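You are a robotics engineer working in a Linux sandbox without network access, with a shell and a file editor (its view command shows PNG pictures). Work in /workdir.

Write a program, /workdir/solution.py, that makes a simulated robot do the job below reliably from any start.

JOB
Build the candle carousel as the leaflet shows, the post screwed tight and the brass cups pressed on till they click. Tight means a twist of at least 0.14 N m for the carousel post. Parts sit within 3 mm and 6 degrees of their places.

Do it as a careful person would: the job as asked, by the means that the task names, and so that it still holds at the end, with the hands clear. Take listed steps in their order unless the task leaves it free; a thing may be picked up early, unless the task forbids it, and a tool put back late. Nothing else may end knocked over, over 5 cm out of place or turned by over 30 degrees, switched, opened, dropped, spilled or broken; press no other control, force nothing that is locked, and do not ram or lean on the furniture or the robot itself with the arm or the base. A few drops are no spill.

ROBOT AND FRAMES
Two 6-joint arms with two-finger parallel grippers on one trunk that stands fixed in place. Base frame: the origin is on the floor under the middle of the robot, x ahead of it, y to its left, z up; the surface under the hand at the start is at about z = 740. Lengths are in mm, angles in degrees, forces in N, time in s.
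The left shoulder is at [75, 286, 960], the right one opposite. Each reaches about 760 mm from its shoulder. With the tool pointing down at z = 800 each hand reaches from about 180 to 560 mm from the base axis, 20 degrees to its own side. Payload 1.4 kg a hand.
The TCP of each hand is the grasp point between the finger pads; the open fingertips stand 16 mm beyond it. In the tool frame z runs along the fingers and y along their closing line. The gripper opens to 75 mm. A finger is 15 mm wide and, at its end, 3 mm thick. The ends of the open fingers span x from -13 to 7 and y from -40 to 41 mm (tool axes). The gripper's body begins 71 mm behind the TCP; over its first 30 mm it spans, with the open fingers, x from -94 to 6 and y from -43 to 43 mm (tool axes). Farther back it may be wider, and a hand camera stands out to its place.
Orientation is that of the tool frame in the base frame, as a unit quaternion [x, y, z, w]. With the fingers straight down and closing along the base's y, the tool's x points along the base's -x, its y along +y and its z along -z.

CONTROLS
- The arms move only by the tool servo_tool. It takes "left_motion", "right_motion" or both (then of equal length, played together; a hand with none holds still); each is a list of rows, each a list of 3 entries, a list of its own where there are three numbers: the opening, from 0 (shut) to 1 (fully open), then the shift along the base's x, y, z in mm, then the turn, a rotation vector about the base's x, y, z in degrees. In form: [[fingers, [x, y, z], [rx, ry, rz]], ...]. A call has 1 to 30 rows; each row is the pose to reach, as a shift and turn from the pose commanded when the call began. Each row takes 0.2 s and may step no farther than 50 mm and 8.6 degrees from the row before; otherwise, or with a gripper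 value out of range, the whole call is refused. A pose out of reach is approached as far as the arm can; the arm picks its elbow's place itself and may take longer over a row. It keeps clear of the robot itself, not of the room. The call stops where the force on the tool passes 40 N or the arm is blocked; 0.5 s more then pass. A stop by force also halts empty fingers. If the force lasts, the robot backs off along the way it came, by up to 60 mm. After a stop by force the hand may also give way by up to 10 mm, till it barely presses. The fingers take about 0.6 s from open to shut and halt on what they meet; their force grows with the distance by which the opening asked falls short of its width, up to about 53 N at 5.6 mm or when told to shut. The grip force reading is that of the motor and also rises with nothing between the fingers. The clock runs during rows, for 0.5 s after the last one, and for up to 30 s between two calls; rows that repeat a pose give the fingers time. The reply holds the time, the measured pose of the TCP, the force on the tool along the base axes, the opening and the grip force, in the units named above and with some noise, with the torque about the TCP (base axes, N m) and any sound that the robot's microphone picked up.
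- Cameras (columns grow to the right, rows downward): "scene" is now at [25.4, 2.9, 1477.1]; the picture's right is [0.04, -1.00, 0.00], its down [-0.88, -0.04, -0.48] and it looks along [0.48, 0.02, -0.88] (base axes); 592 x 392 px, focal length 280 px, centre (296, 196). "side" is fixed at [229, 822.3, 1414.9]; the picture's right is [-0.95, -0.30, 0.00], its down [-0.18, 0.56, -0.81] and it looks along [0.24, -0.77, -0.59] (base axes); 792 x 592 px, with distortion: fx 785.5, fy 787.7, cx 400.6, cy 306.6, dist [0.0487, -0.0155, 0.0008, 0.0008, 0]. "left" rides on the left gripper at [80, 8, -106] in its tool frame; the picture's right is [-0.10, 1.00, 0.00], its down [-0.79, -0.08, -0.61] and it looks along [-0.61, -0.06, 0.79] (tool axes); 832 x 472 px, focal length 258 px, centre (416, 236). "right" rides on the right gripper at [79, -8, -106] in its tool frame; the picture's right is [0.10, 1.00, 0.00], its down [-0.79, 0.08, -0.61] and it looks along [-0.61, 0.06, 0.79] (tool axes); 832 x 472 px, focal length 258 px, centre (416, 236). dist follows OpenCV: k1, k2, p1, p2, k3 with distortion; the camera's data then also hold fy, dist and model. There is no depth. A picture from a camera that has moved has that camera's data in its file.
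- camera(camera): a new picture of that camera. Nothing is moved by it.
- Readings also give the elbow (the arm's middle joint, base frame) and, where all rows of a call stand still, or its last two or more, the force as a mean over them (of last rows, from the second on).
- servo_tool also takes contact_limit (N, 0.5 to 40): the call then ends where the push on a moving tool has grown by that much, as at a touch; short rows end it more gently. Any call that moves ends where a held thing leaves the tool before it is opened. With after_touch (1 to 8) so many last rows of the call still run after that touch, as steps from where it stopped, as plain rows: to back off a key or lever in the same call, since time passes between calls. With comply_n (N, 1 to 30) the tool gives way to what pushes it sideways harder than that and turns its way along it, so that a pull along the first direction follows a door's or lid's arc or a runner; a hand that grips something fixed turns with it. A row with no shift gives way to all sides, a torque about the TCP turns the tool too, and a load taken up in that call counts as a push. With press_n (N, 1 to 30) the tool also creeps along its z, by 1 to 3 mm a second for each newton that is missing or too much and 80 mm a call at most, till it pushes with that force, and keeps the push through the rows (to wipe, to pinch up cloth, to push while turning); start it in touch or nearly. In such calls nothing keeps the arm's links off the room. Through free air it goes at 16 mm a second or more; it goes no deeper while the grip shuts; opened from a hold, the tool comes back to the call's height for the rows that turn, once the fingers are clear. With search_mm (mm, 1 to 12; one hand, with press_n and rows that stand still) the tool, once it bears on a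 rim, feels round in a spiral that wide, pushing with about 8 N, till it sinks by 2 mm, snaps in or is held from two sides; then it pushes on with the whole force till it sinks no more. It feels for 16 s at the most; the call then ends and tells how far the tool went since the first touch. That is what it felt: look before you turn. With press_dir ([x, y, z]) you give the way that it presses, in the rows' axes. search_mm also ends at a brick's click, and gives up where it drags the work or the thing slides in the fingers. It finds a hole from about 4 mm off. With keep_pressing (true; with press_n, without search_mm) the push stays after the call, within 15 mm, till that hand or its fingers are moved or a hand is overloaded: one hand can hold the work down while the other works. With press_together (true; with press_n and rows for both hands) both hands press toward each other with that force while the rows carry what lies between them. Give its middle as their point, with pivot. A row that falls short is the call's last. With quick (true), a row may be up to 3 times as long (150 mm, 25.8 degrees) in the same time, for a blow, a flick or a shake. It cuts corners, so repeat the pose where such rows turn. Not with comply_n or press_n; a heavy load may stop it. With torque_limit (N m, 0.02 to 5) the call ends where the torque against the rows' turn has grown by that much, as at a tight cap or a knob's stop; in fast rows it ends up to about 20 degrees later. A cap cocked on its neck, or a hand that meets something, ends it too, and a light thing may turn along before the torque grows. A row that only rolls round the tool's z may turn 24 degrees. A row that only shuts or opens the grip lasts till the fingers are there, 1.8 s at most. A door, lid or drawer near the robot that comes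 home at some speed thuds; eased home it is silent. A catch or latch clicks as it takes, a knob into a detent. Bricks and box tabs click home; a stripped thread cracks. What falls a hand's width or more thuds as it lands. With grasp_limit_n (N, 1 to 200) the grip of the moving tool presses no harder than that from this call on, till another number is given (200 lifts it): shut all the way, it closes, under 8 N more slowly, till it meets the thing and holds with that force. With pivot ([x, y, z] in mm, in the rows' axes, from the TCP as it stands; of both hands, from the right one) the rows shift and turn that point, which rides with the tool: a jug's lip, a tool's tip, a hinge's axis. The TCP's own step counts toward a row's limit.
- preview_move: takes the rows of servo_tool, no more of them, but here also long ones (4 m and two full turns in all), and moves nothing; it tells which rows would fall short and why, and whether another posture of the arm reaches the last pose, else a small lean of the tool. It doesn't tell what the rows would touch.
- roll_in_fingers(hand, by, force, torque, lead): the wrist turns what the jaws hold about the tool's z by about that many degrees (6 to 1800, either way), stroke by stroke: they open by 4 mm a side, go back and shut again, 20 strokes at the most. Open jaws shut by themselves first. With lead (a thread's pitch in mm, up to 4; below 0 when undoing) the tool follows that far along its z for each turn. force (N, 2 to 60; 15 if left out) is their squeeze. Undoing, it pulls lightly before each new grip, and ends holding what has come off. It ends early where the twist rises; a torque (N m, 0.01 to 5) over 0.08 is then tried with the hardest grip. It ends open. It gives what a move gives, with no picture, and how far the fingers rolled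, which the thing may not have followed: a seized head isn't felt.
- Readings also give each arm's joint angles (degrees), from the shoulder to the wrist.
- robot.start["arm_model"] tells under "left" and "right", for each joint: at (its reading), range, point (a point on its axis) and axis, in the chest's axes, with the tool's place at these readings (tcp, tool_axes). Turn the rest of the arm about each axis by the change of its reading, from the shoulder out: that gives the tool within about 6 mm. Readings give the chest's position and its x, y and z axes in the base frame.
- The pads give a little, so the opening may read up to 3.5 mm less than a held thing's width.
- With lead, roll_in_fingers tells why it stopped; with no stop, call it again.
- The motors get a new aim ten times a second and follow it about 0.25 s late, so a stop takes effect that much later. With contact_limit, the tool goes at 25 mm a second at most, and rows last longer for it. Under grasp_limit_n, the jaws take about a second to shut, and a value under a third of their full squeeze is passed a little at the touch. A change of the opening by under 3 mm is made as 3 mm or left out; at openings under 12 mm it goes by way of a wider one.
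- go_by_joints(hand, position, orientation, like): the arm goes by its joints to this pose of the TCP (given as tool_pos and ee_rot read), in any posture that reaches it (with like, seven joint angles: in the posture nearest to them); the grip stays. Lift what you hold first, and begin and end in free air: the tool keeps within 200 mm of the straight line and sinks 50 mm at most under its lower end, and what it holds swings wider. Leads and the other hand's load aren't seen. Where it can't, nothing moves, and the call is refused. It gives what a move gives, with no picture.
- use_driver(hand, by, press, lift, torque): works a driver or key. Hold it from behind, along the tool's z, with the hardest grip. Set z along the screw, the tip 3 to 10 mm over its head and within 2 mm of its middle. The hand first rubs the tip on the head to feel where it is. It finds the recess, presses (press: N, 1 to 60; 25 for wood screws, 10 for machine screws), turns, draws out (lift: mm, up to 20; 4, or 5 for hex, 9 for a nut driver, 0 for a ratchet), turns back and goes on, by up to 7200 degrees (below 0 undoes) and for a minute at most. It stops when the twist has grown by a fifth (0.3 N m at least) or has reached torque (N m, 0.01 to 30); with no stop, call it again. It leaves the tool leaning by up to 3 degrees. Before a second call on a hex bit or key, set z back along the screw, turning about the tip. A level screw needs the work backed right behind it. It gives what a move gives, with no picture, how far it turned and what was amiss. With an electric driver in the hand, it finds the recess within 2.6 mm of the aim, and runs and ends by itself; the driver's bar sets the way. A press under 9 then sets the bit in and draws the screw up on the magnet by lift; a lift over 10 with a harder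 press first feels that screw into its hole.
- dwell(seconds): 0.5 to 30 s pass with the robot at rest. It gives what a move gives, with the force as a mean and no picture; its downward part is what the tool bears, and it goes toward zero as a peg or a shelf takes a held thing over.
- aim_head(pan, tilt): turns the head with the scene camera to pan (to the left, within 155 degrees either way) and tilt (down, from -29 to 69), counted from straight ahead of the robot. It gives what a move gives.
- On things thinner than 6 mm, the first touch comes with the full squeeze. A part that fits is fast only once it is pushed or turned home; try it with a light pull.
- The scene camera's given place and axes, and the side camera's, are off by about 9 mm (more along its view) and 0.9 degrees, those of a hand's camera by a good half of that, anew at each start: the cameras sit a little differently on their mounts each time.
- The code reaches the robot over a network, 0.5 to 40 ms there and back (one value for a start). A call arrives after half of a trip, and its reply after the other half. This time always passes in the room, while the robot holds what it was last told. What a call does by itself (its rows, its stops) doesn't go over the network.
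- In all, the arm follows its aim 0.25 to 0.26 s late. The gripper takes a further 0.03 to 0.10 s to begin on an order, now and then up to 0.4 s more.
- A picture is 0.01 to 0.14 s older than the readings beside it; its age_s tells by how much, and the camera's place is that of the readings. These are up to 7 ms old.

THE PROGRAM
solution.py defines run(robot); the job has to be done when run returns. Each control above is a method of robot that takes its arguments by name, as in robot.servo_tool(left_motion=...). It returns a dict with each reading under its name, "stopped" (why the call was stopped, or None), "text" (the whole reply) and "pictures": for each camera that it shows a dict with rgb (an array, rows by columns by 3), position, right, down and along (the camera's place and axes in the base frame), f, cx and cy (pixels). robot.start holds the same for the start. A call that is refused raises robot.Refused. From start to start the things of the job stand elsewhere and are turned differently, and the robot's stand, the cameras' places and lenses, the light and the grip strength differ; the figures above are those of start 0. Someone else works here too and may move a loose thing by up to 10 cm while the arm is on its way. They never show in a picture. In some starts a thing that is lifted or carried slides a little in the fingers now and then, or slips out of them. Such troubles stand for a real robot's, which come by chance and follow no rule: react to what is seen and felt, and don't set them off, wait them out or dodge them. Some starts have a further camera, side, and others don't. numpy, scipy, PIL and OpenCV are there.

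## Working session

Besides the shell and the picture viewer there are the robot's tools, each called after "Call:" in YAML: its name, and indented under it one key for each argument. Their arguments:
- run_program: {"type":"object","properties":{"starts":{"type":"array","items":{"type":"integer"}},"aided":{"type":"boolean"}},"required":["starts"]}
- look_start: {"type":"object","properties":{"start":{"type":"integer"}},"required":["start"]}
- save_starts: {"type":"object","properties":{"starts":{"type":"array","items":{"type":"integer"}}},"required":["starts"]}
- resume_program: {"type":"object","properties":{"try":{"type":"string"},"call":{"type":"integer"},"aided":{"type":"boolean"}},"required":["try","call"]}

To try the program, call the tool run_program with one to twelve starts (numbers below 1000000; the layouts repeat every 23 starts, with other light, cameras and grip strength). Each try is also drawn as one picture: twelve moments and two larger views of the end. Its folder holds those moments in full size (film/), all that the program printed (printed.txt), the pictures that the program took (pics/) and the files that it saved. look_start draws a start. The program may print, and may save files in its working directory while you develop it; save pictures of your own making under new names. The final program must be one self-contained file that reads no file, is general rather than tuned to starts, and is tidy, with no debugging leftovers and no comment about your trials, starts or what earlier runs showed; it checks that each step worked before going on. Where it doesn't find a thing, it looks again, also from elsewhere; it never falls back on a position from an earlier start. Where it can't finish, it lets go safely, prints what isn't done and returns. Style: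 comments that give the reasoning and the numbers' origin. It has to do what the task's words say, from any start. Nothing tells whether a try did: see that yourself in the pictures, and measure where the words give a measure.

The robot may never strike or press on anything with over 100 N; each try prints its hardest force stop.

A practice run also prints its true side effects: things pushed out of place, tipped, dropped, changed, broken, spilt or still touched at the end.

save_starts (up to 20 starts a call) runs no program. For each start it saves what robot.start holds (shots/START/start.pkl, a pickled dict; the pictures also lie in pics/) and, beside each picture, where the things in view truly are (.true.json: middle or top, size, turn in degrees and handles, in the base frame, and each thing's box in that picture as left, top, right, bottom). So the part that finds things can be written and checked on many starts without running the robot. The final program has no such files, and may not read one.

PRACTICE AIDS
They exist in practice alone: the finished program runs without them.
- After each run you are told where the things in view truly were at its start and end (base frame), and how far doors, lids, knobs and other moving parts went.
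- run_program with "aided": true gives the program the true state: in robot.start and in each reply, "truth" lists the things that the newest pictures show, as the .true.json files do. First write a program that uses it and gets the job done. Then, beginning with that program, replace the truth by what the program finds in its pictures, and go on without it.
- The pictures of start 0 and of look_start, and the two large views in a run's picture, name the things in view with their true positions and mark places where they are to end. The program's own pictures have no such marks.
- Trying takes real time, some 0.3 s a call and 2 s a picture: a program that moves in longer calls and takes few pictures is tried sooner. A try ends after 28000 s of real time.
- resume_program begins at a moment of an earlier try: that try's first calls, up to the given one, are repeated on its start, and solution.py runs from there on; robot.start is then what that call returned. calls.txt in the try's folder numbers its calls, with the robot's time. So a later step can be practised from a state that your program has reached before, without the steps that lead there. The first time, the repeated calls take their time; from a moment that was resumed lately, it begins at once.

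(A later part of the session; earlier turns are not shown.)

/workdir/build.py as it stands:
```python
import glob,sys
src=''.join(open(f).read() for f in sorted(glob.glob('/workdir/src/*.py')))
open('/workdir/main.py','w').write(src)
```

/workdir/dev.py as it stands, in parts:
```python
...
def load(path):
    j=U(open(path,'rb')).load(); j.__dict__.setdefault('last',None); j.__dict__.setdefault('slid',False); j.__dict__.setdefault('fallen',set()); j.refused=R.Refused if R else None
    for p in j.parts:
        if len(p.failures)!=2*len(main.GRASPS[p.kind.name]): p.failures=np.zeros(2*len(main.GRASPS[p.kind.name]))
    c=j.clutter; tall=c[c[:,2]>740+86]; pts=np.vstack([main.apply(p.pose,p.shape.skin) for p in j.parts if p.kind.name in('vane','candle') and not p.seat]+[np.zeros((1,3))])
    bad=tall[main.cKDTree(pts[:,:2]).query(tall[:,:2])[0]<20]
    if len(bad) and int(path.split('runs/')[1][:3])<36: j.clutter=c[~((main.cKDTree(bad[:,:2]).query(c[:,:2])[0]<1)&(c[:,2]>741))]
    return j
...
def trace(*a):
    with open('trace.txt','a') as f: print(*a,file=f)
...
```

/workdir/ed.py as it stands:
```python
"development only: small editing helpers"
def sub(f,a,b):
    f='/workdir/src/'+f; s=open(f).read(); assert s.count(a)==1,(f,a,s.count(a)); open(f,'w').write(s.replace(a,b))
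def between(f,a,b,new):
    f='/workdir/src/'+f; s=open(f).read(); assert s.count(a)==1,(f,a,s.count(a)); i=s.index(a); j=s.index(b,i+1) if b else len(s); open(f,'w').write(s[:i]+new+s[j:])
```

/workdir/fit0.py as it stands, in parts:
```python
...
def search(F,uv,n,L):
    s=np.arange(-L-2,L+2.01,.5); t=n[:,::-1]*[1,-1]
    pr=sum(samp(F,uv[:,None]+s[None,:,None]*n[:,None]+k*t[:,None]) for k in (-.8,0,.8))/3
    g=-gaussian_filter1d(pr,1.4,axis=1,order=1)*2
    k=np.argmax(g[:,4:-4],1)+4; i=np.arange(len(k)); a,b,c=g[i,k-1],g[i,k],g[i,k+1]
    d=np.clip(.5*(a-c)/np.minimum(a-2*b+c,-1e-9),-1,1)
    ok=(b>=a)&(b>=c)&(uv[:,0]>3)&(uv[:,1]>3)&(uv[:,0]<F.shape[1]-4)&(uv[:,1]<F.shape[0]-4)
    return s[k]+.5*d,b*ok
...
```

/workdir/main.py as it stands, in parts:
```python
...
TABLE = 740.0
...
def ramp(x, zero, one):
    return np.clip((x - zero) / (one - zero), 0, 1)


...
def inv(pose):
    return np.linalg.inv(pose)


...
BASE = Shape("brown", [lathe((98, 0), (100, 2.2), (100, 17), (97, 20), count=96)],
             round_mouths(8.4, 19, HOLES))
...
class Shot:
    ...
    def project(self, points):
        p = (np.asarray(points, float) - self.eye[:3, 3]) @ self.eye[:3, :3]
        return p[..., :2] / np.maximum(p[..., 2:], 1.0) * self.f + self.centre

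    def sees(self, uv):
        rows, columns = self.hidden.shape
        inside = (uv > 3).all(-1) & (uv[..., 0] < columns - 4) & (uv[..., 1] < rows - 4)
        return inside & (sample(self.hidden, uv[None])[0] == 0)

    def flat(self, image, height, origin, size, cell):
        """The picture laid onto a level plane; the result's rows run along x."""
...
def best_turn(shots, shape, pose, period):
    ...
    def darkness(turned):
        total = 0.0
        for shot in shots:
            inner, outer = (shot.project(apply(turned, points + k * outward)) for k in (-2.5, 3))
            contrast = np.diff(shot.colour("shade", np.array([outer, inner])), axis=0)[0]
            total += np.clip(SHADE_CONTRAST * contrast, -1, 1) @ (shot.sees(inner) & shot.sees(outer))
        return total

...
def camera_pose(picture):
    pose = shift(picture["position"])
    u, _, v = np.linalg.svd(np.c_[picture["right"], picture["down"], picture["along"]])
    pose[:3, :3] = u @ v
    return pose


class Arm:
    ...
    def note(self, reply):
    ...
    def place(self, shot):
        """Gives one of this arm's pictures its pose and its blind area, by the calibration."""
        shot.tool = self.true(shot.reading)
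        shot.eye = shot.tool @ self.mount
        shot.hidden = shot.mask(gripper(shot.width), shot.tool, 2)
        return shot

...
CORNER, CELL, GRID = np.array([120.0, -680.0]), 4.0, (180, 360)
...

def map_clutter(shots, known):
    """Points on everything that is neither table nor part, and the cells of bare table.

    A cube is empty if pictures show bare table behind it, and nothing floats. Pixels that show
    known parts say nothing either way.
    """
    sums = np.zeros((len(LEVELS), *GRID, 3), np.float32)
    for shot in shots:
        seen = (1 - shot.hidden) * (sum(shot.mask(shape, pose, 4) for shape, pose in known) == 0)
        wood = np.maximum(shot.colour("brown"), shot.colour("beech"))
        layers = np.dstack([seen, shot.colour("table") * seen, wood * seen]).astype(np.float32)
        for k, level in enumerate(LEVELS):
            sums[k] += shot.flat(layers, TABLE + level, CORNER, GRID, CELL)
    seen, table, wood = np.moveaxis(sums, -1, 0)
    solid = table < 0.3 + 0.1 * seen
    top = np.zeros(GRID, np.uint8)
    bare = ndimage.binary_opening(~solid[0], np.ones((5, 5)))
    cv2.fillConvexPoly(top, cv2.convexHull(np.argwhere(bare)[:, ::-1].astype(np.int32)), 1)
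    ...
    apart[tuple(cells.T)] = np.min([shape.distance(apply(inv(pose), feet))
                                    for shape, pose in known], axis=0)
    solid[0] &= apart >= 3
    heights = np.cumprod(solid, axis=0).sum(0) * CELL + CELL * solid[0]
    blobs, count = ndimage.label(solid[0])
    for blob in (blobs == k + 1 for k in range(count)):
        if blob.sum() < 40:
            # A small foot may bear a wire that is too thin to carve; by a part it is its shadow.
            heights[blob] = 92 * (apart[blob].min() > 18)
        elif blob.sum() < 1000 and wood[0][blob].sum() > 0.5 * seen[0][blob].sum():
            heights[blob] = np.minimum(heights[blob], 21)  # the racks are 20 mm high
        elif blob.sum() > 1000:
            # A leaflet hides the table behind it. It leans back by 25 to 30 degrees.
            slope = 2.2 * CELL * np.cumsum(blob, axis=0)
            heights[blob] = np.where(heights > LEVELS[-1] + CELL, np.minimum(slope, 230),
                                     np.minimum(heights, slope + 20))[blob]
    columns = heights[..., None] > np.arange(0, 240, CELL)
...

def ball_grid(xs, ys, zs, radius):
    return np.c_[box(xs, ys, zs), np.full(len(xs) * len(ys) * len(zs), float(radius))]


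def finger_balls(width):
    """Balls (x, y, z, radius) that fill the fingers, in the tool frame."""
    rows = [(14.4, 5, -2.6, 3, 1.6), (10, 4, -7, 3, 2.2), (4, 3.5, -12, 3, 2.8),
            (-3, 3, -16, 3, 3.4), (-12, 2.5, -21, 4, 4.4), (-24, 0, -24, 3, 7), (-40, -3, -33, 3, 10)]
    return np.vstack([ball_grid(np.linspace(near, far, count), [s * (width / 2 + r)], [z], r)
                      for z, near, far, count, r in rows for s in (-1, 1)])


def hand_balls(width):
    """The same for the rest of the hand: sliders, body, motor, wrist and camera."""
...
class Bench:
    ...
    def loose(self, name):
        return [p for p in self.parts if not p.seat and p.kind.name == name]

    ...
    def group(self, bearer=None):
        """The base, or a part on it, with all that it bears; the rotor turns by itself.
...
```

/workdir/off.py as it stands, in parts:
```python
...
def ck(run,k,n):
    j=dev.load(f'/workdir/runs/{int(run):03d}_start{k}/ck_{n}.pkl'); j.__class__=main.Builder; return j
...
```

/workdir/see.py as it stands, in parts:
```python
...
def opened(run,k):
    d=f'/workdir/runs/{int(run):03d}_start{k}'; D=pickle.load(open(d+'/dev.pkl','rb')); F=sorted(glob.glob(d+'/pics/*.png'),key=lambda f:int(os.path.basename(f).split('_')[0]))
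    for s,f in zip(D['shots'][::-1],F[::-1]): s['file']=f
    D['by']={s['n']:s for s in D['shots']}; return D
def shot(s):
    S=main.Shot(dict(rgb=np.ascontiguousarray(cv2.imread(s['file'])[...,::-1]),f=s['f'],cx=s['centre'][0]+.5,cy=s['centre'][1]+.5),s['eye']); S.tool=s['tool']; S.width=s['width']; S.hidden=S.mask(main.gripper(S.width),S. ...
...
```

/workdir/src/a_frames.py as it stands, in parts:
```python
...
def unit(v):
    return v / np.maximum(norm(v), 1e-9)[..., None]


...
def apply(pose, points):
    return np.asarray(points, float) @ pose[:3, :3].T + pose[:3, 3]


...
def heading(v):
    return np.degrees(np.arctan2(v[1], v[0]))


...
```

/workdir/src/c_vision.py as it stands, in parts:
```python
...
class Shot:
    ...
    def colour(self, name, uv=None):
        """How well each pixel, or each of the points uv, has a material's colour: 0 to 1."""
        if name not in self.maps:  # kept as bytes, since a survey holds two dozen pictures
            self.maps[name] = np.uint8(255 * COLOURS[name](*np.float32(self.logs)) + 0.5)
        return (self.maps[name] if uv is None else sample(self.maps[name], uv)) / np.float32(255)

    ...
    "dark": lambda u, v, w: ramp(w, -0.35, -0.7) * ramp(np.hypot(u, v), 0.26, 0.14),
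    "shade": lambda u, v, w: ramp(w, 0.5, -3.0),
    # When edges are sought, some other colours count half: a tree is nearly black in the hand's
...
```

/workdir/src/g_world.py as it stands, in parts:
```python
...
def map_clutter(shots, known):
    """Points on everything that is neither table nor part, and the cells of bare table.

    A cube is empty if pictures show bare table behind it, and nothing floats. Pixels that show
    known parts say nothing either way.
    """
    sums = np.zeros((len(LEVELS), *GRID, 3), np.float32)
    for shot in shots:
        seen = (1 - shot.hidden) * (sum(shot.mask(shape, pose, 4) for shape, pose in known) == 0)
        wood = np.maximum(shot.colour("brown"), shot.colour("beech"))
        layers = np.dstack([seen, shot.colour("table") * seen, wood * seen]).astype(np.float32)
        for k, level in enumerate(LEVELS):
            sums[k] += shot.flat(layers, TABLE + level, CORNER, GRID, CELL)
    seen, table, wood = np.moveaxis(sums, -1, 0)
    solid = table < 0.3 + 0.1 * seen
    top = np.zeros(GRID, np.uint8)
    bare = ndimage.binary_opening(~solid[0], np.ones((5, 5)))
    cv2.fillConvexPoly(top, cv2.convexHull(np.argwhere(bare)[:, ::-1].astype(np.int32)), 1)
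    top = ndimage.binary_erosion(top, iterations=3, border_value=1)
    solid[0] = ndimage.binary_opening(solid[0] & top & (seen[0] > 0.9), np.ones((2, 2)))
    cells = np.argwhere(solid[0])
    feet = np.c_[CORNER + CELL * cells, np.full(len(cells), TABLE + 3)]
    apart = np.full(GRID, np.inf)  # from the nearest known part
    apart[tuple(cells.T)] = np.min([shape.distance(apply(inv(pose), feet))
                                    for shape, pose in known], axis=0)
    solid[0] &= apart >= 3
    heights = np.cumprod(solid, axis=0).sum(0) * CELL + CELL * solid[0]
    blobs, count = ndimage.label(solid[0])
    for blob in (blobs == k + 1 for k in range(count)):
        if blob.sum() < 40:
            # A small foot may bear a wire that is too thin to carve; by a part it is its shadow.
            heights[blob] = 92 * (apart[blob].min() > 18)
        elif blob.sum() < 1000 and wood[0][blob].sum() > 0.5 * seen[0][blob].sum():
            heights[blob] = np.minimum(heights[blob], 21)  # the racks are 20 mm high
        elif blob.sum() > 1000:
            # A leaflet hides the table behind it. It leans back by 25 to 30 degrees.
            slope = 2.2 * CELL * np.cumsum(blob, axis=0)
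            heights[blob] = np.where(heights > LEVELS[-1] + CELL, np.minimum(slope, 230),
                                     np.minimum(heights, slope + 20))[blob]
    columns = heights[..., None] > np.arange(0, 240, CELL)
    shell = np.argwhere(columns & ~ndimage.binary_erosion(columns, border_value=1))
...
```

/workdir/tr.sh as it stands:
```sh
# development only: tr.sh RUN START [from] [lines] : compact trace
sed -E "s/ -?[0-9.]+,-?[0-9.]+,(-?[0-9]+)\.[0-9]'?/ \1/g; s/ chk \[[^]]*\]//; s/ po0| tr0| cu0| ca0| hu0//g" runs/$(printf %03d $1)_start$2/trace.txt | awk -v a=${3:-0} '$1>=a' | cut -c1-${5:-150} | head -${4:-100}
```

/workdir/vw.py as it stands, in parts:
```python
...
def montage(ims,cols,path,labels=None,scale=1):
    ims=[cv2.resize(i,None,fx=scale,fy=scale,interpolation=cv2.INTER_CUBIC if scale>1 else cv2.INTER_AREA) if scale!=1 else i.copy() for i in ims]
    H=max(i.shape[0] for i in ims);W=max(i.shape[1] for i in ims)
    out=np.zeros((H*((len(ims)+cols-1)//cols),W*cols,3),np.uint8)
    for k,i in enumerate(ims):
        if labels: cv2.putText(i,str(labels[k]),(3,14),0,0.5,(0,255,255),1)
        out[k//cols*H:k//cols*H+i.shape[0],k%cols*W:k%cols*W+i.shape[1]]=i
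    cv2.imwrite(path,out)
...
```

```bash
cd /workdir; sh tr.sh 36 17 0 12 170; echo; sh tr.sh 36 19 0 100 130; echo;  sh tr.sh 36 1 0 4 170; sh tr.sh 36 6 0 5 170
```

```text
50 stock [498.6  43.7] po1 tr4 cu4 ca4 hu1 va6 []
50 post r 6 =4.4 1s w18.6 39 14 [ 9 5 5 5 7 4 0 0 ] 0 0.98
76 screw [  8.3  -5.  -21.7]
175 screw [1.2 1.1 0.4]
188 tree r 3 =3.0 4s w27.5 44 15 [ 5 5 5 5 2 2 ] 2 0 P1 0 0.86
216 tree l 2 =4.6 5s w28.1 44 12 [ 5 3 1 1 ] 1 0.97
237 tree r 22 >9.3 4s w27.8
256 tree l 2 =4.0 1s w27.8 43 16 [ 5 2 2 ] 2 0 P1 0 0.93
279 tree r 20 >11.9 3s w22.9
298 tree r 7 =6.3 4s w28.4 45 13 [ 10 10 9 9 9 8 6 5 -0 0 ] 0 0.83
324 cup l 4 =2.1 4s w23.8 36 14 [ 7 8 7 7 8 7 7 7 7 5 2 3 ] P6 24 0.90
359 cup l 5 =2.2 3s w23.8 45 7 [ 10 8 6 6 7 7 7 6 6 6 7 6 5 ] 5 24 23 [ 6 7 7 6 7 6 5 5 4 2 1 ] P6 25 0.89

50 stock [279.4  39.8] po1 tr4 cu4 ca4 hu1 va6 []
50 post r 5 =2.1 2s w18.1 42 15 [ 7 6 3 3 1 1 ] 1 0.94
74 screw [15.2  2.  -0.5]
149 screw [-1.3 -0.7  1.1]
162 tree r 3 =2.5 3s w27.9 43 15 [ 6 6 4 4 0 0 ] 0 0.88
185 tree r 3 =2.5 3s w27.5 44 11 [ 6 5 4 4 2 1 ] 1 0.87
207 tree r 3 =2.6 2s w27.9 42 15 [ 6 6 6 5 3 0 1 ] 1 0.88
232 tree r 2 =4.3 1s w27.5 42 14 [ 6 5 3 3 3 2 3 2 3 3 -0 -0 ] -0 0.86
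262 cup r 4 =2.1 6s w23.3 43 13 [ 4 2 2 ] P4 19 0.89
288 cup r 4 =2.1 4s w23.3 41 14 [ 5 5 4 4 2 2 ] P4 19 0.99
318 cup l 5 =2.4 2s w23.1 39 14 [ 7 7 7 7 7 7 7 7 7 7 7 7 7 ] 7 18 20 [ 7 7 7 7 7 7 7 7 7 7 7 7 7 ] 7 20 20 [ 7 7 7 7 7 7 7 7 7 7 
400 cup r 1 >10.0 3s w23.3 TROUBLE a cup slipped out of the right hand
443 stock [292.7  41.7] cu1 ca4 hu1 va6 []
443 cup r 2 =5.9 4s w23.3 43 11 [ 11 11 11 11 11 11 11 11 11 10 10 10 10 ] 10 20 19 [ 11 10 10 10 11 11 10 10 10 10 10 11 11 ] 12 
529 candle r 5 =2.1 11s w12.8 48 20 [ 9 8 5 6 ] 6 -1 P1 1 0.82
552 candle r 4 =2.2 4s w12.8 47 20 [ 10 8 8 8 8 5 5 ] 5 -1 P1 1 0.90
579 candle r 5 =2.4 3s w13.0 46 21 [ 10 7 2 2 ] 2 -1 P1 0 0.90
600 candle r 3 =3.6 1s w12.8 49 16 [ 13 13 12 12 12 12 11 11 11 10 10 11 11 ] 12 28 27 [ 10 8 4 4 ] 4 -1 P1 2 0.85
640 hub r 4 =2.1 1s w69.9 TROUBLE a hub is not where it was
676 stock [292.2  41.3] hu1 va6 []
676 hub l 5 =2.2 0s w55.2 55 28 [ 18 17 15 16 12 10 9 ] 9 3 -0 P2 1 0.93
701 vane l 15 >5.6 12s w11.1
717 vane l 69 >12.3 10s w11.5
733 vane l 3 =2.4 5s w9.0 35 25 [ 12 10 9 11 10 10 9 9 5 6 ] 6 0 P1 1 0.99
764 vane l 3 =2.6 5s w9.2 42 22 [ 9 9 11 12 12 12 10 10 9 9 6 6 ] 6 0 P1 1 0.85
795 vane l 21 >7.7 8s w11.1
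811 vane r 3 =2.9 4s w19.7 TROUBLE a vane lies beyond the reach of this grasp
845 stock [292.4  41.8] va4 []
845 vane r 14 >7.5 16s w11.1
863 vane l 4 =4.1 5s w9.2 44 21 [ 10 10 10 10 9 8 4 4 ] 4 -0 P1 0 0.89
890 vane l 15 >6.6 16s w11.1
907 vane l 2 =3.2 3s w5.7 TROUBLE the fingers closed to 5.7 mm on a vane
952 stock [292.6  41.4] va3 []
952 vane l 174 >11.6 13s w8.0
969 vane l 2 =2.9 2s w9.2 37 22 [ 9 9 3 3 ] 3 0 P1 1 0.92
992 vane r 20 >6.2 14s w11.1
1012 vane r 2 =3.1 2s w9.0 38 26 [ 8 5 ] 5 1 P1 1 0.94
1035 vane l 14 >8.6 11s w11.1
1053 vane r 14 >6.1 12s w11.1
1071 vane r 3 =2.7 1s w9.0 42 19 [ 14 14 13 14 13 14 14 14 13 14 14 14 14 14 14 15 15 14 14 ] 17 30 24 [ 14 15 14 15 14 14 14 14 1
1197 stock [292.2  41.3] va0 []

50 stock [449.5  -6.8] po1 tr4 cu4 ca4 hu1 va6 []
50 post r 7 >4.7 3s w18.8
67 post r 5 =2.1 0s w18.3 42 12 [ 9 5 2 3 -1 -0 ] -0 0.97
89 screw [  9.3  -7.3 -25. ]
50 stock [470.6 -97. ] po1 tr4 cu4 ca4 hu1 va6 []
50 post r 4 =2.1 1s w18.3 38 18 [ 6 3 -0 -0 ] -0 0.96
70 screw [-12.8   0.7   0.7]
145 screw [-1.   0.5  2.6]
157 tree r 3 =2.5 4s w27.6 42 13 [ 7 7 5 5 2 2 ] 2 2 2 P2 3 0.93
```

```bash
cd /workdir; export OMP_NUM_THREADS=1 OPENBLAS_NUM_THREADS=1; cat lg.py; python - <<'E'
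import pickle
for k in (19,17,1):
    d=pickle.load(open(f'/workdir/runs/036_start{k}/dev.pkl','rb'))
    for n,name,a,r in d['log']:
        if r.get('stopped'): print(k,n,r['stopped'][:70],[round(x,2) for x in r['left_moment']+r['right_moment']] if 'torque' in r['stopped'] else '')
E
python lg.py 36 17 158 188
```

```text
"development only: python lg.py RUN START from to"
import sys,see,numpy as np,main
D=see.opened(*sys.argv[1:3]); a,b=map(int,sys.argv[3:5])
for n,name,k,r in D['log']:
    if a<=n<=b and name!='camera':
        h=k.get('hand') or ('left' if 'left_motion' in k else 'right'); rows=k.get(h+'_motion'); extra=[l for l in r['text'].split('\n') if not l.startswith(('left_','right_','left j','right j','clock','chest','head'))]
        print(n,h[0],name[:5] if not rows else '%dx o%.0f %s'%(len(rows),rows[-1][0]*75,np.array(rows[-1][1])),{x:v for x,v in k.items() if 'motion' not in x and x not in('press_dir','hand')} or '','t%.1f'%r['clock'],np.array(r[h+'_tool_pos']),'F',np.array(r[h+'_contact_force']),'Mz',r[h+'_moment'][2],'w',r[h+'_gripper_width'],' | '.join(extra)[:int(sys.argv[5]) if len(sys.argv)>5 else 200])
19 139 stopped in row 24 (left hand): the torque grew by the amount asked; th [-0.02, -0.02, 0.03, -0.02, 0.0, 0.0]
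19 157 stopped in row 3 (left hand): the torque grew by the amount asked; the [-0.05, 0.01, 0.06, 0.03, 0.01, 0.01]
19 411 stopped in row 5 (right hand): the held thing left the tool; the comma 
19 920 stopped in row 1 (left hand): the force on the tool passed its limit a 
17 165 stopped in row 13 (left hand): the torque grew by the amount asked; th [0.06, 0.02, -0.05, 0.05, -0.03, -0.02]
17 183 stopped in row 3 (left hand): the torque grew by the amount asked; the [-0.07, -0.21, -0.1, -0.01, -0.04, 0.01]
17 663 stopped in row 3 (right hand): the arm was blocked; the commanded pose 
1 178 stopped in row 3 (left hand): the torque grew by the amount asked; the [-0.07, -0.14, -0.08, 0.04, -0.02, -0.02]
1 198 stopped in row 3 (right hand): the torque grew by the amount asked; th [-0.01, -0.02, 0.0, 0.08, 0.01, 0.0]
1 481 stopped in row 3 (right hand): the arm was blocked; the commanded pose 
158 l 2x o0 [ 7.3 -2.3 11.1]  t301.4 [520.5  36.3 863.9] F [-1.8  0.5 -0.1] Mz 0.01 w 18.8 
159 l 2x o45 [0. 0. 0.] {'grasp_limit_n': 200} t302.5 [519.5  36.7 864.1] F [-0.7  0.1 -0.7] Mz 0.02 w 44.7 
160 l 27x o45 [-8.  -6.5  2.3]  t308.4 [510.4  29.1 865.8] F [-4.2  3.9 -1.2] Mz -0.05 w 44.7 
162 l 2x o45 [ 1.6 -1.4 -0.9]  t309.6 [511.6  28.5 864.3] F [-4.9  4.  -0.5] Mz -0.01 w 44.7 
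163 l 2x o0 [0. 0. 0.] {'grasp_limit_n': 40} t311.1 [512.9  27.8 859.3] F [ 2.6 -1.7  0.4] Mz -0.02 w 18.3 
164 l 2x o0 [  0.8  -0.5 -10.6]  t312.0 [512.8  27.6 858.7] F [-1.5  0.6  0.8] Mz 0.0 w 18.3 
165 l 30x o0 [-0.5 10.6  0.2] {'torque_limit': 0.25} t316.6 [514.7  33.3 860.6] F [-1.4  0.8  0.6] Mz -0.05 w 18.3 stopped in row 13 (left hand): the torque grew by the amount asked; the commanded pose is now the measured one
166 l 1x o0 [-0.6 -0.3 -1.3]  t317.4 [514.5  32.4 860.4] F [-0.7  2.   0. ] Mz 0.04 w 18.3 
167 l 2x o45 [0. 0. 0.] {'grasp_limit_n': 200} t318.5 [514.4  32.2 860.5] F [-0.6  0.1  0.2] Mz 0.01 w 45.5 
168 l 12x o45 [-1.8 -5.5  5.3]  t321.4 [512.5  27.4 863.7] F [ 4.  -3.9 -0.1] Mz -0.03 w 45.5 
170 l 2x o0 [0. 0. 0.] {'grasp_limit_n': 40} t323.1 [512.3  26.4 862.3] F [-1.   2.4 -0.1] Mz -0.04 w 18.8 
171 l 29x o0 [-38.1   0.6   1.3]  t329.4 [490.2  28.6 866.2] F [ 4.2 -0.6 -0.4] Mz -0.02 w 18.8 
172 l 2x o0 [16.8  0.   1.3]  t330.3 [492.6  28.6 866.1] F [ 4.8 -3.7  0.7] Mz 0.01 w 18.8 
173 l 2x o45 [0. 0. 0.] {'grasp_limit_n': 200} t331.4 [492.7  28.5 866.6] F [-1.2  1.3 -0.8] Mz 0.0 w 44.7 
175 l 10x o75 [-1.7  1.9 60. ]  t334.1 [489.8  29.3 928. ] F [ 2.3 -1.4  0.5] Mz 0.01 w 74.8 
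176 l 3x o45 [ 11.   -0.8 -27.3]  t335.3 [499.6  27.1 902.9] F [-5.3  3.8 -1.3] Mz 0.01 w 44.7 
178 l 6x o45 [  2.5   4.3 -39. ]  t337.4 [502.2  31.8 859.1] F [ 5.3 -4.7  1.1] Mz 0.01 w 44.7 
180 l 2x o45 [-1.   0.1  3.1]  t338.5 [500.9  32.7 860.6] F [ 0.4  0.  -0.3] Mz 0.01 w 44.7 
181 l 2x o0 [0. 0. 0.] {'grasp_limit_n': 40} t340.2 [502.1  32.4 863.7] F [-2.4  2.4 -0.1] Mz 0.03 w 18.6 
182 l 3x o0 [ -1.1  -1.6 -12.6]  t341.3 [501.6  31.  862.7] F [-1.6  1.4  3.5] Mz 0.04 w 18.6 
183 l 30x o0 [ 8.2  6.3 -0.4] {'torque_limit': 0.25} t342.3 [503.   30.3 863.2] F [-4.9  5.   0.7] Mz -0.1 w 18.6 stopped in row 3 (left hand): the torque grew by the amount asked; the commanded pose is now the measured one
184 l 1x o0 [1.  0.8 3.3]  t343.0 [503.3  31.  863.9] F [-1.7  2.7 -0.2] Mz -0.05 w 18.6 
185 l 2x o45 [0. 0. 0.] {'grasp_limit_n': 200} t344.1 [503.2  30.8 864. ] F [0.  0.3 0.2] Mz -0.02 w 45.5 
186 l 4x o45 [-3.2  0.9 -3.3]  t345.4 [499.4  31.4 865.8] F [-3.1  1.7 -1.2] Mz 0.0 w 45.5 
188 l 8x o75 [ 0.2  0.1 40. ]  t347.8 [499.7  31.6 904.9] F [-2.5  1.9 -1.3] Mz 0.0 w 75.1 
```

View /workdir/runs/036_start19/film.png

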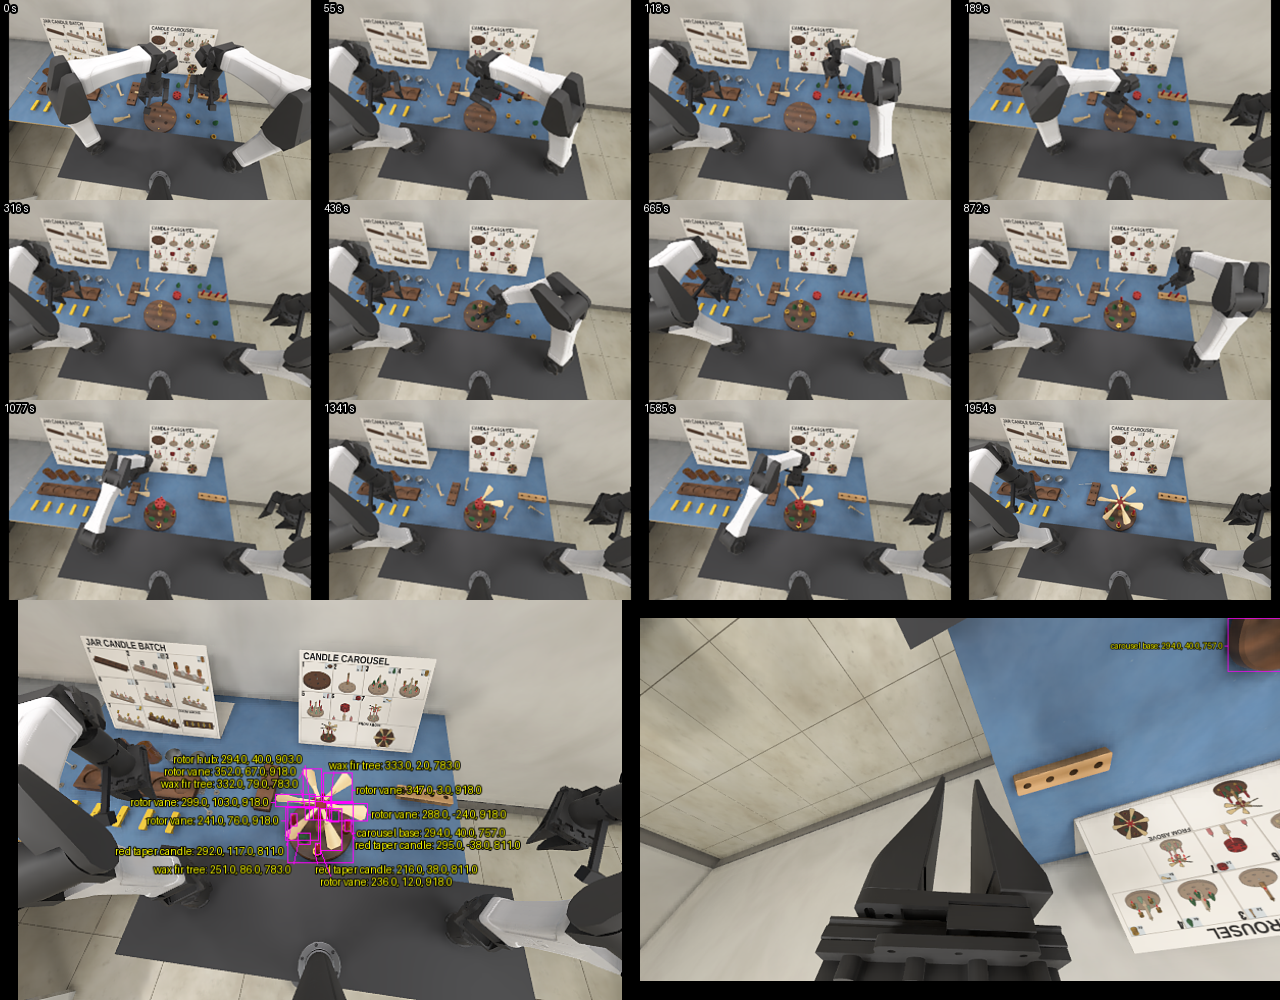

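```bash
cd /workdir; export OMP_NUM_THREADS=1 OPENBLAS_NUM_THREADS=1; cat > t4.py <<'E'
import pickle,sys,numpy as np,main
for k in sys.argv[2:]:
    d=pickle.load(open(f'/workdir/runs/{int(sys.argv[1]):03d}_start{k}/dev.pkl','rb')); out=[]; L={n:(a,r) for n,_,a,r in d['log']}
    for s in d['shots']:
        if s['tag']=='thread_left':
            b=[f for f in s['fits'] if f['shape']=='BASE'][-1]['pose']; p=[f for f in s['fits'] if f['shape']=='POST'][-1]['pose']
            st=[L[n][1]['stopped'] for n in range(s['n']-6,s['n']) if 'torque_limit' in L[n][0]]
            out.append('%d(%.0f,%.0f|%.0f)h%.1f%s'%(s['n'],b[0,3],b[1,3],main.heading(b[:,0]),p[2,3]-b[2,3]-20,'*'+st[0].split()[3] if st and st[0] else ''))
    print(k,*out)
E
python t4.py 36 17 1 6 13 19; python lg.py 36 19 907 923 90
```

```text
17 79(499,43|-0)h5.3 81(499,44|0)h4.8 90(499,43|-1)h4.4 100(503,44|-4)h3.6 109(507,44|-8)h3.2 119(510,42|-11)h2.7 127(510,42|-12)h2.1 135(511,40|-13)h1.5 143(511,40|-13)h1.0 151(515,38|-16)h0.5 161(517,36|-20)h0.0 169(520,37|-23)h-0.2*13 177(507,40|-22)h-0.0 179(506,40|-22)h-0.2 187(506,38|-22)h-0.2*3
1 92(449,-7|-0)h5.4 94(451,-5|-0)h5.0 102(451,-6|-2)h4.5 109(453,-6|-2)h3.9 116(453,-6|-4)h3.3 126(454,-5|-4)h2.8 135(455,-6|-5)h2.1 142(460,-7|-10)h1.6 151(462,-8|-13)h1.1 162(464,-10|-16)h0.6 172(459,-17|-26)h0.1 182(460,-16|-27)h-0.0*3 191(457,-16|-25)h-0.1 193(458,-15|-25)h-0.1 202(456,-18|-25)h-0.1*3
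6 72(469,-96|2)h5.8 74(470,-96|2)h5.5 84(470,-97|2)h4.7 94(470,-97|2)h3.9 103(471,-97|2)h3.2 113(471,-97|2)h2.4 123(470,-98|2)h1.6 132(471,-97|2)h0.8 139(471,-96|2)h0.3*24 147(456,-98|2)h0.5 149(457,-97|2)h0.3 156(456,-97|5)h0.2*3
13 91(447,-102|0)h5.9 93(449,-102|-0)h5.4 104(448,-103|0)h4.5 113(449,-103|-0)h3.7 124(449,-102|0)h2.9 133(449,-102|-0)h2.1 143(449,-102|0)h1.3 154(449,-103|-0)h0.6 162(449,-103|2)h0.2*19
19 77(280,39|2)h5.9 79(281,39|2)h5.7 88(279,38|2)h5.1 99(279,39|2)h4.3 108(280,39|2)h3.6 117(280,39|2)h2.7 127(280,39|2)h1.9 136(279,38|2)h1.3 143(280,39|2)h0.8*24 151(293,40|0)h0.5 153(293,41|0)h0.5 161(293,41|2)h0.4*3
907 l 7x o22 [ -7.1 -30.1  25.1]  t1443.2 [402.  303.6 784.3] F [ 1.2  0.2 -0.3] Mz -0.01 w 22.3 
908 l 19x o20 [ 3.8 85.3 45.5]  t1450.3 [406.7 389.1 833.7] F [-1.3 -1.2  1.1] Mz -0.01 w 19.1 
910 l 4x o20 [ -1.2  -0.8 -17.2]  t1451.7 [405.5 387.5 815.8] F [-1.4 -1.3  0.4] Mz 0.01 w 19.1 
911 l 5x o20 [  0.2 -28.9 -36.7] {'contact_limit': 20} t1454.1 [405.7 365.1 791.3] F [1.4 3.7 5. ] Mz 0.15 w 19.7 
913 l 2x o20 [ 0.4 -5.1 -4.9]  t1455.2 [406.4 360.6 791.2] F [1.1 3.6 7.3] Mz 0.22 w 20.2 
914 l 2x o20 [-0.  -3.3 -5. ]  t1456.1 [406.8 359.2 790.9] F [-1.   3.8  9.2] Mz 0.26 w 19.9 
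915 l 2x o20 [-0.3 -2.1 -5. ]  t1457.0 [407.7 358.1 790.4] F [-0.2  5.5 11.6] Mz 0.29 w 20.2 
916 l 5x o20 [ -0.7 -10.7 -24.4] {'contact_limit': 20} t1458.6 [409.1 354.  788.3] F [-0.7  8.3 18.8] Mz 0.43 w 20.4 
917 l 2x o20 [-1.9 -5.  -5. ]  t1459.5 [409.5 352.5 787.9] F [-1.9  7.5 21.7] Mz 0.48 w 20.6 
918 l 2x o20 [-2.2 -3.8 -5. ]  t1460.5 [409.5 350.9 786.9] F [-1.8  8.8 24.3] Mz 0.49 w 20.6 
919 l 2x o20 [-2.2 -2.5 -5. ]  t1461.4 [408.4 349.6 786.1] F [-0.9  9.  25.4] Mz 0.53 w 20.6 
920 l 2x o0 [0. 0. 0.] {'grasp_limit_n': 30} t1462.4 [406.3 344.7 792.1] F [-2.6 -0.5  4.1] Mz 0.11 w 5.7 stops so far: 1, the hardest at 40 N | stopped in row 1 (left hand): the force on the tool
921 l 1x o0 [-0. -0. -0.]  t1463.1 [409.8 346.8 787.1] F [ 0.1 -0.2  0. ] Mz 0.02 w 0.0 stops so far: 1, the hardest at 40 N
922 l 2x o12 [0. 0. 0.] {'grasp_limit_n': 200} t1464.2 [410.4 347.3 784.8] F [-1.5  0.2  0.7] Mz 0.05 w 12.0 stops so far: 1, the hardest at 40 N
923 l 4x o12 [-1.8 18.1 23.9]  t1465.6 [408.1 363.  805.1] F [-0.3 -0.1 -0.6] Mz 0.01 w 12.0 stops so far: 1, the hardest at 40 N
```

```bash
cd /workdir; export OMP_NUM_THREADS=1 OPENBLAS_NUM_THREADS=1; ls runs/033_start7 | head -8; ls runs/036_start19/pics | sed -n '1,3p'; cat > t.py <<'E'
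from off import *
import pickle
j=ck(36,19,907); d=pickle.load(open('runs/036_start19/dev.pkl','rb')); r=[x[3] for x in d['log'] if x[0]==912 or x[0]==911][0]; a=j.arms[0]; a.note(r)
T=a.pose; print(T[:3,3],T[:3,2],T[:3,0]); c=j.clutter
tall=c[(c[:,2]>820)&(abs(c[:,1]-420)<40)&(c[:,0]<560)]; print(np.unique(np.round(tall[:,:2]/20)*20,axis=0), tall[:,2].max())
for name,b in (('hand',hand_balls(20)),('fing',finger_balls(20))):
    P=apply(T,b[:,:3]); dd=cKDTree(c).query(P)[0]-b[:,3]; print(name,dd.min(),P[dd.argmin()],b[dd.argmin()])
F=np.array([-0.9,9,25.4]); M=np.array([x[3]['left_moment'] for x in d['log'] if x[0]==919][0]); print(M, 'line through',T[:3,3]+np.cross(F,M)/F.dot(F)*1000, unit(F))
E
python t.py; cat see.py | head -30
```

```text
calls.txt
ck_1002.pkl
ck_1029.pkl
ck_1047.pkl
ck_1066.pkl
ck_1141.pkl
ck_1158.pkl
ck_1204.pkl
000_left.json
000_left.png
000_right.json
[403.8 368.2 789.1] [-0.2 -0.6 -0.8] [-1.   0.1  0.2]
[[300. 400.]
 [300. 420.]
 [320. 400.]
 [380. 400.]
 [380. 420.]] 828.0
hand 18.87285675409162 [416.8 415.2 831.6] [ -3.   9. -64.  11.]
fing 12.041052656949986 [406.7 396.4 796.7] [  0.  17. -24.   7.]
[ 1.4 -1.3  0.5] line through [454.8 418.4 773.1] [-0.   0.3  0.9]
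"development only: python see.py RUN START n1 n2 .. -> v/a.png with overlays; no numbers lists the shots"
import sys,glob,pickle,os,cv2,numpy as np,main,vw
np.set_printoptions(precision=1,suppress=True,linewidth=190)
def opened(run,k):
    d=f'/workdir/runs/{int(run):03d}_start{k}'; D=pickle.load(open(d+'/dev.pkl','rb')); F=sorted(glob.glob(d+'/pics/*.png'),key=lambda f:int(os.path.basename(f).split('_')[0]))
    for s,f in zip(D['shots'][::-1],F[::-1]): s['file']=f
    D['by']={s['n']:s for s in D['shots']}; return D
def shot(s):
    S=main.Shot(dict(rgb=np.ascontiguousarray(cv2.imread(s['file'])[...,::-1]),f=s['f'],cx=s['centre'][0]+.5,cy=s['centre'][1]+.5),s['eye']); S.tool=s['tool']; S.width=s['width']; S.hidden=S.mask(main.gripper(S.width),S.tool,2); return S
def draw(S,fits,half=(110,90),z=2,at=None):
    c=np.int32(S.project(main.apply(S.tool,[0,0,12]) if at is None else at)); x0=int(np.clip(c[0]-half[0],0,832-2*half[0])); y0=int(np.clip(c[1]-half[1],0,472-2*half[1]))
    im=cv2.resize(np.ascontiguousarray(S.raw[y0:y0+2*half[1],x0:x0+2*half[0],::-1]),None,fx=z,fy=z,interpolation=cv2.INTER_CUBIC); im=np.uint8(255*(im/255)**.75)
    for shape,pose in fits:
        e=main.find_edges(S,shape,pose,2); uv=S.project(main.apply(pose,e[0]))
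        for p,q,w in zip(uv,e[2],e[3]): cv2.circle(im,tuple(np.int32((p-[x0,y0]+.5)*z)),0,(0,255,0) if w>.2 and main.norm(p-q)<1.1 else (255,0,255),-1)
    return im
if __name__=='__main__':
    o=dict(a.split('=') for a in sys.argv[1:] if '=' in a); A=[a for a in sys.argv[1:] if '=' not in a]; ims=[]; lab=[]
    if len(A)==2:
        for s in opened(*A)['shots']:
            if s['tag']!='pictures': print(s['n'],s['arm'][0],s['tag'],*['%s %.2f/%d %s'%(f['shape'],f['share'],f['count'],main.gap(f['pose'],f['prior'])) for f in s['fits']])
        sys.exit()
    k=A[1]
    for a in A[2:]:
        if ':' in a: k,a=a.split(':')
        s=opened(A[0],k)['by'][int(a)]; last={f['shape']:f for f in s['fits']}; h=int(o.get('h',90))
        ims.append(draw(shot(s),[] if 'raw' in o else [(getattr(main,n),f['pose']) for n,f in last.items() if n!='?'],(min(int(h*1.2),416),min(h,236)),float(o.get('z',2)))); lab.append(f'{k}:{a}')
    vw.montage(ims,int(o.get('c',3)),'v/a.png',lab)
```

```bash
cd /workdir; export OMP_NUM_THREADS=1 OPENBLAS_NUM_THREADS=1; cat > t.py <<'E'
from off import *
import see,vw
D=see.opened(36,19); ims=[]; lab=[]
for s in D['shots']:
    if s['tag']=='pictures' and s['arm']=='left' and (s['n']<12 or 812<s['n']<846):
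        S=see.shot(s); uv=S.project([[420,407,770]])[0]
        if 60<uv[0]<770 and 30<uv[1]<400 and S.sees(uv[None])[0]:
            x0,y0=int(np.clip(uv[0]-130,0,572)),int(np.clip(uv[1]-90,0,292)); ims.append(cv2.resize(S.raw[y0:y0+180,x0:x0+260,::-1],None,fx=1.8,fy=1.8,interpolation=cv2.INTER_CUBIC)); lab.append(str(s['n']))
vw.montage(ims[:9],3,'v/a.png',lab[:9])
for n in sorted(D['marks']):
    j=ck(36,19,n); c=j.clutter; t=c[(c[:,2]>820)&(abs(c[:,1]-420)<40)&(c[:,0]<560)]
    if n in(50,443,676,845,952,1197): print(n,np.unique(np.round(t[:,0]/40)*40),[np.int32(apply(p.pose,(60,0,6))[:2]).tolist() for p in j.loose('vane')])
E
python t.py
```

```text
50 [320. 400.] [[231, 279], [523, 167], [531, 64], [704, 271], [418, 160], [449, 350]]
443 [320. 400. 440. 480.] [[532, 63], [230, 280], [525, 166], [419, 160], [449, 351], [704, 273]]
676 [320. 400.] [[531, 62], [449, 350], [231, 280], [703, 273], [524, 167], [420, 161]]
845 [320. 400.] [[525, 166], [359, -320], [347, -138], [448, 351]]
952 [320. 400.] [[525, 164], [359, -321], [439, 308]]
1197 [320. 400.] []
```

View /workdir/v/a.png

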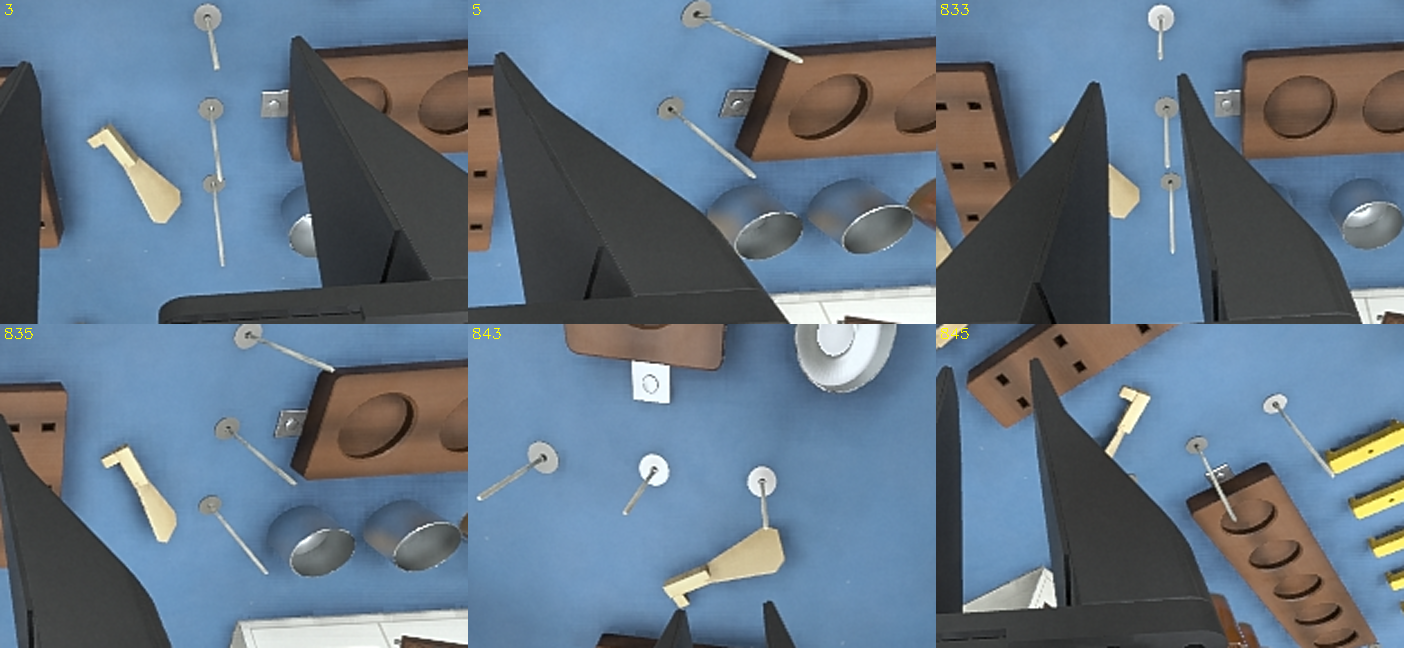

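```bash
cd /workdir; export OMP_NUM_THREADS=1 OPENBLAS_NUM_THREADS=1; cat sv.py | head -14; cat > t.py <<'E'
from off import *
import json,sys,os
def shots_of(run,k,j,a=0,b=50):
    import see
    D=see.opened(run,k); out=[]
    for s in D['shots']:
        if a<s['n']<=b and s['tag']=='pictures':
            arm=j.arms[s['arm']=='right']; pic=json.load(open(s['file'][:-4]+'.json')); S=see.shot(s); S.arm=arm; S.reading=camera_pose(pic)@inv(arm.given_mount); out.append(arm.place(S))
    return out
if __name__=='__main__':
  src=open('main.py').read(); i=src.index('def map_clutter'); f=src[i:src.index('def ball_grid')]
  f=f.replace("            heights[blob] = 92 *","""            g=sum(s.flat(np.float32(grey(*np.float32(s.logs)))*m,TABLE,CORNER,GRID,CELL) for s,m in zip(shots,ms)); c=CORNER+CELL*np.argwhere(blob).mean(0)
            if c[1]<480: print('(%d,%d) n%d a%d s%.0f g%.2f;'%(*c,blob.sum(),min(apart[blob].min(),99),seen[0][blob].mean(),g[blob].sum()/seen[0][blob].sum()),end=' ')
            heights[blob] = 92 *""").replace("        wood = np.max","        ms.append(seen)\n        wood = np.max").replace("    for shot in shots:","    ms=[]\n    for shot in shots:",1)
  grey=lambda u,v,w: ramp(np.hypot(u,v),0.26,0.14)*ramp(w,-0.7,-0.35)
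  exec(f)
  for a in sys.argv[1:]:
    run,k=a.split(':'); j=ck(run,k,50); print(k,end=' '); map_clutter(shots_of(run,k,j),[(BASE,j.base)]+[(p.shape,p.pose) for p in j.parts]); print(flush=True)
E
(python t.py 34:9 34:11 34:13 34:16 36:6 > o1.txt 2>&1 &  python t.py 35:15 35:17 35:19 35:21 35:22 > o2.txt 2>&1; wait); cat o1.txt o2.txt
```

```text
"development only: python sv.py RUN START N [from]: redoes the survey that ended at call N"
from off import *
import see,sys
def shots_of(run,k,n,j,first=None):
    D=see.opened(run,k); S=[s for s in D['shots'] if s['n']<=n]; out=[]
    while S and S[-1]['tag']=='pictures' and S[-1]['n']>(first or -1): out.insert(0,S.pop())
    res=[]
    for s in out:
        a=j.arms[s['arm']=='right']; x=see.shot(s); x.arm=a; x.rec=s
        c=json.load(open(s['file'][:-3]+'json')); x.reading=camera_pose(c)@inv(a.given_mount); res.append(a.place(x))
    return res
import json
if __name__=='__main__':
    run,k,n=sys.argv[1:4]; j=ck(run,k,n); S=shots_of(run,k,int(n),j); t=time.time(); j.take_stock(S); print(len(S),'%.1fs'%(time.time()-t))
9 (355,401) n11 a33 s10 g0.94; (430,402) n15 a15 s5 g0.99; (506,402) n13 a26 s5 g0.94; 
11 (409,350) n14 a55 s7 g0.95; (484,349) n11 a46 s9 g0.86; (524,-360) n8 a9 s2 g0.02; (560,349) n11 a52 s11 g0.90; 
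13 (360,306) n12 a72 s10 g0.94; (436,306) n12 a43 s9 g0.91; (513,306) n14 a43 s7 g0.94; (770,-281) n11 a22 s8 g0.77; (776,-310) n6 a16 s2 g0.97; 
16 (357,303) n15 a58 s10 g0.95; (432,304) n9 a60 s11 g0.86; (508,305) n11 a38 s12 g0.85; (570,218) n4 a14 s2 g0.00; (626,218) n4 a14 s1 g0.00; 
6 (360,302) n12 a99 s10 g0.95; (436,302) n12 a50 s9 g0.92; (512,302) n16 a31 s8 g0.94; (565,188) n5 a4 s1 g0.01; 
15 (308,354) n12 a88 s11 g0.94; (384,352) n9 a52 s10 g0.91; (461,354) n14 a52 s6 g0.95; (507,132) n8 a5 s1 g0.26; 
17 (410,453) n14 a62 s9 g0.88; (485,450) n15 a49 s5 g0.91; (547,328) n8 a15 s1 g0.00; (560,451) n19 a50 s3 g0.93; 
19 (306,405) n13 a86 s8 g0.97; (383,407) n8 a53 s8 g0.92; (460,406) n12 a17 s8 g0.93; 
21 (410,453) n14 a55 s6 g0.89; (486,453) n15 a51 s6 g0.87; (502,342) n16 a13 s1 g0.15; (562,453) n14 a52 s4 g0.92; 
22 (353,406) n14 a47 s8 g0.91; (430,406) n15 a40 s5 g0.94; (434,288) n6 a14 s1 g0.01; (442,312) n6 a12 s1 g0.00; (506,409) n14 a43 s9 g0.88; 
```

```bash
cd /workdir; export OMP_NUM_THREADS=1 OPENBLAS_NUM_THREADS=1; cat > e.py <<'E'
from ed import *
between('g_world.py','''        if blob.sum() < 40:''','''        elif blob.sum() < 1000 and''','''        if blob.sum() < 40 and metal[0][blob].sum() > 0.5 * seen[0][blob].sum():
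            heights[blob] = 92  # the tab of a wick, which is too thin to be carved
        elif blob.sum() < 40 and apart[blob].min() < 18:
            heights[blob] = 0  # a part's shadow
''')
sub('g_world.py','*GRID, 3), np.float32)','*GRID, 4), np.float32)')
sub('g_world.py','''        layers = np.dstack([seen, shot.colour("table") * seen, wood * seen]).astype(np.float32)
''','''        layers = np.dstack([seen, shot.colour("table") * seen, wood * seen,
                            shot.colour("metal") * seen]).astype(np.float32)
''')
sub('g_world.py','seen, table, wood = np','seen, table, wood, metal = np')
sub('c_vision.py','''    "shade": lambda''','''    "metal": lambda u, v, w: ramp(w, -0.7, -0.35) * ramp(np.hypot(u, v), 0.26, 0.14),
    "shade": lambda''')
E
python e.py; python build.py; cat > ts.py <<'E'
"development only: short trace: python ts.py RUN START.. ; shows only what is out of the ordinary"
import sys,re
for k in sys.argv[2:]:
    out=[]
    for l in open(f'runs/{int(sys.argv[1]):03d}_start{k}/trace.txt'):
        w=l.split(); tries=l.count('[ ')-('screw' in l or 'chk [ ' in l)*l.count('chk [ ') ; tries=len(re.findall(r' \[ -?\d+\.\d,',l))
        if w[1] in('stock',): out.append('%s:stock%s'%(w[0],''.join(re.findall(r" [a-z]{2}[1-9]|\(.*?\)",l)))); continue
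        if w[1] in('screw','turn','TROUBLE'): out.append(w[0]+':'+re.sub(r'\s+',' ',' '.join(w[1:]))[:60]) if w[1]!='turn' or abs(float(w[2])-float(w[-1]))>15 else 0; continue
        t=re.search('TROUBLE (.*)|LOOSE',l); n=len(re.findall(r"\d,-?\d+\.\d(?: |$|')",l))
        if t or tries>1 or int(w[3])>=(48 if w[1]=='vane' else 19): out.append('%s:%s%s%s%s%s%s'%(w[0],w[1][:2],w[2],w[3],w[4][0],'x%d'%tries if tries>1 else '',' !'+(t.group(1) or 'LOOSE')[:40] if t else ''))
    print(k,' | '.join(out))
E
python ts.py 36 1 6 13 17
```

```text
1 50:stock po1 tr4 cu4 ca4 hu1 va6 | 89:screw [ 9.3 -7.3 -25. ] | 188:screw [-2. -2.9 0.1] | 375:cur5=x4 | 458:cur6=x2 | 550:car5=x2 | 600:car23> | 664:val102> | 683:val5=x2 | 774:var5=x2 | 929:turn -130 True got -79 | 966:var15> !row 1 steps farther than a row can; noth | 1009:stock va1 | 1081:stock
6 50:stock po1 tr4 cu4 ca4 hu1 va6 | 70:screw [-12.8 0.7 0.7] | 145:screw [-1. 0.5 2.6] | 500:val175> | 517:val169> | 536:var3= !a vane is not where it was | 573:stock va6 | 588:var3=x2 | 779:val72> | 817:var3=x2 | 891:var4=x2 | 968:stock
13 50:stock po1 tr4 cu4 ca4 hu1 va6('cup', 100) | 89:screw [-0.4 -0.2 2.2] | 188:trr3= !a tree slipped out of the right hand | 229:stock tr3 cu4 ca4 hu1 va6('tree', 101)('cup', 102) | 253:trr6=x2 | 415:cur4= !a cup is not where it was | 451:stock cu2 ca4 hu1 va6 | 481:cur19> | 662:val173> | 749:var2= !the fingers closed to 0.0 mm on a vane | 794:stock va5 | 877:val10> !a vane lies beyond the reach of this gra | 911:stock va3 | 1023:val11> !a vane is not where it was | 1060:stock va1 | 1060:val9> !a vane is not where it was | 1097:stock va1 | 1097:TROUBLE no hand can bring a vane to its seat | 1128:stock va1 | 1209:stock
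17 50:stock po1 tr4 cu4 ca4 hu1 va6 | 76:screw [ 8.3 -5. -21.7] | 175:screw [1.2 1.1 0.4] | 237:trr22> | 279:trr20> | 359:cul5=x2 | 412:cur5=x4 | 496:cur7= !a cup is not where it was | 532:stock cu1 ca4 hu1 va6 | 532:cur6= !a cup is not where it was | 569:stock cu1 ca4 hu1 va6 | 569:cur19> | 591:cur7=x4 | 712:car24> | 842:val5=x2 | 1050:TROUBLE no hand can bring a vane to its seat | 1081:stock va1 | 1081:TROUBLE no hand can bring a vane to its seat | 1112:stock va1 | 1112:TROUBLE no hand can bring a vane to its seat | 1143:stock va1 | 1143:TROUBLE no hand can bring a vane to its seat | 1174:stock va1 | 1174:TROUBLE no hand can bring a vane to its seat | 1205:stock va1 | 1205:TROUBLE no hand can bring a vane to its seat
```

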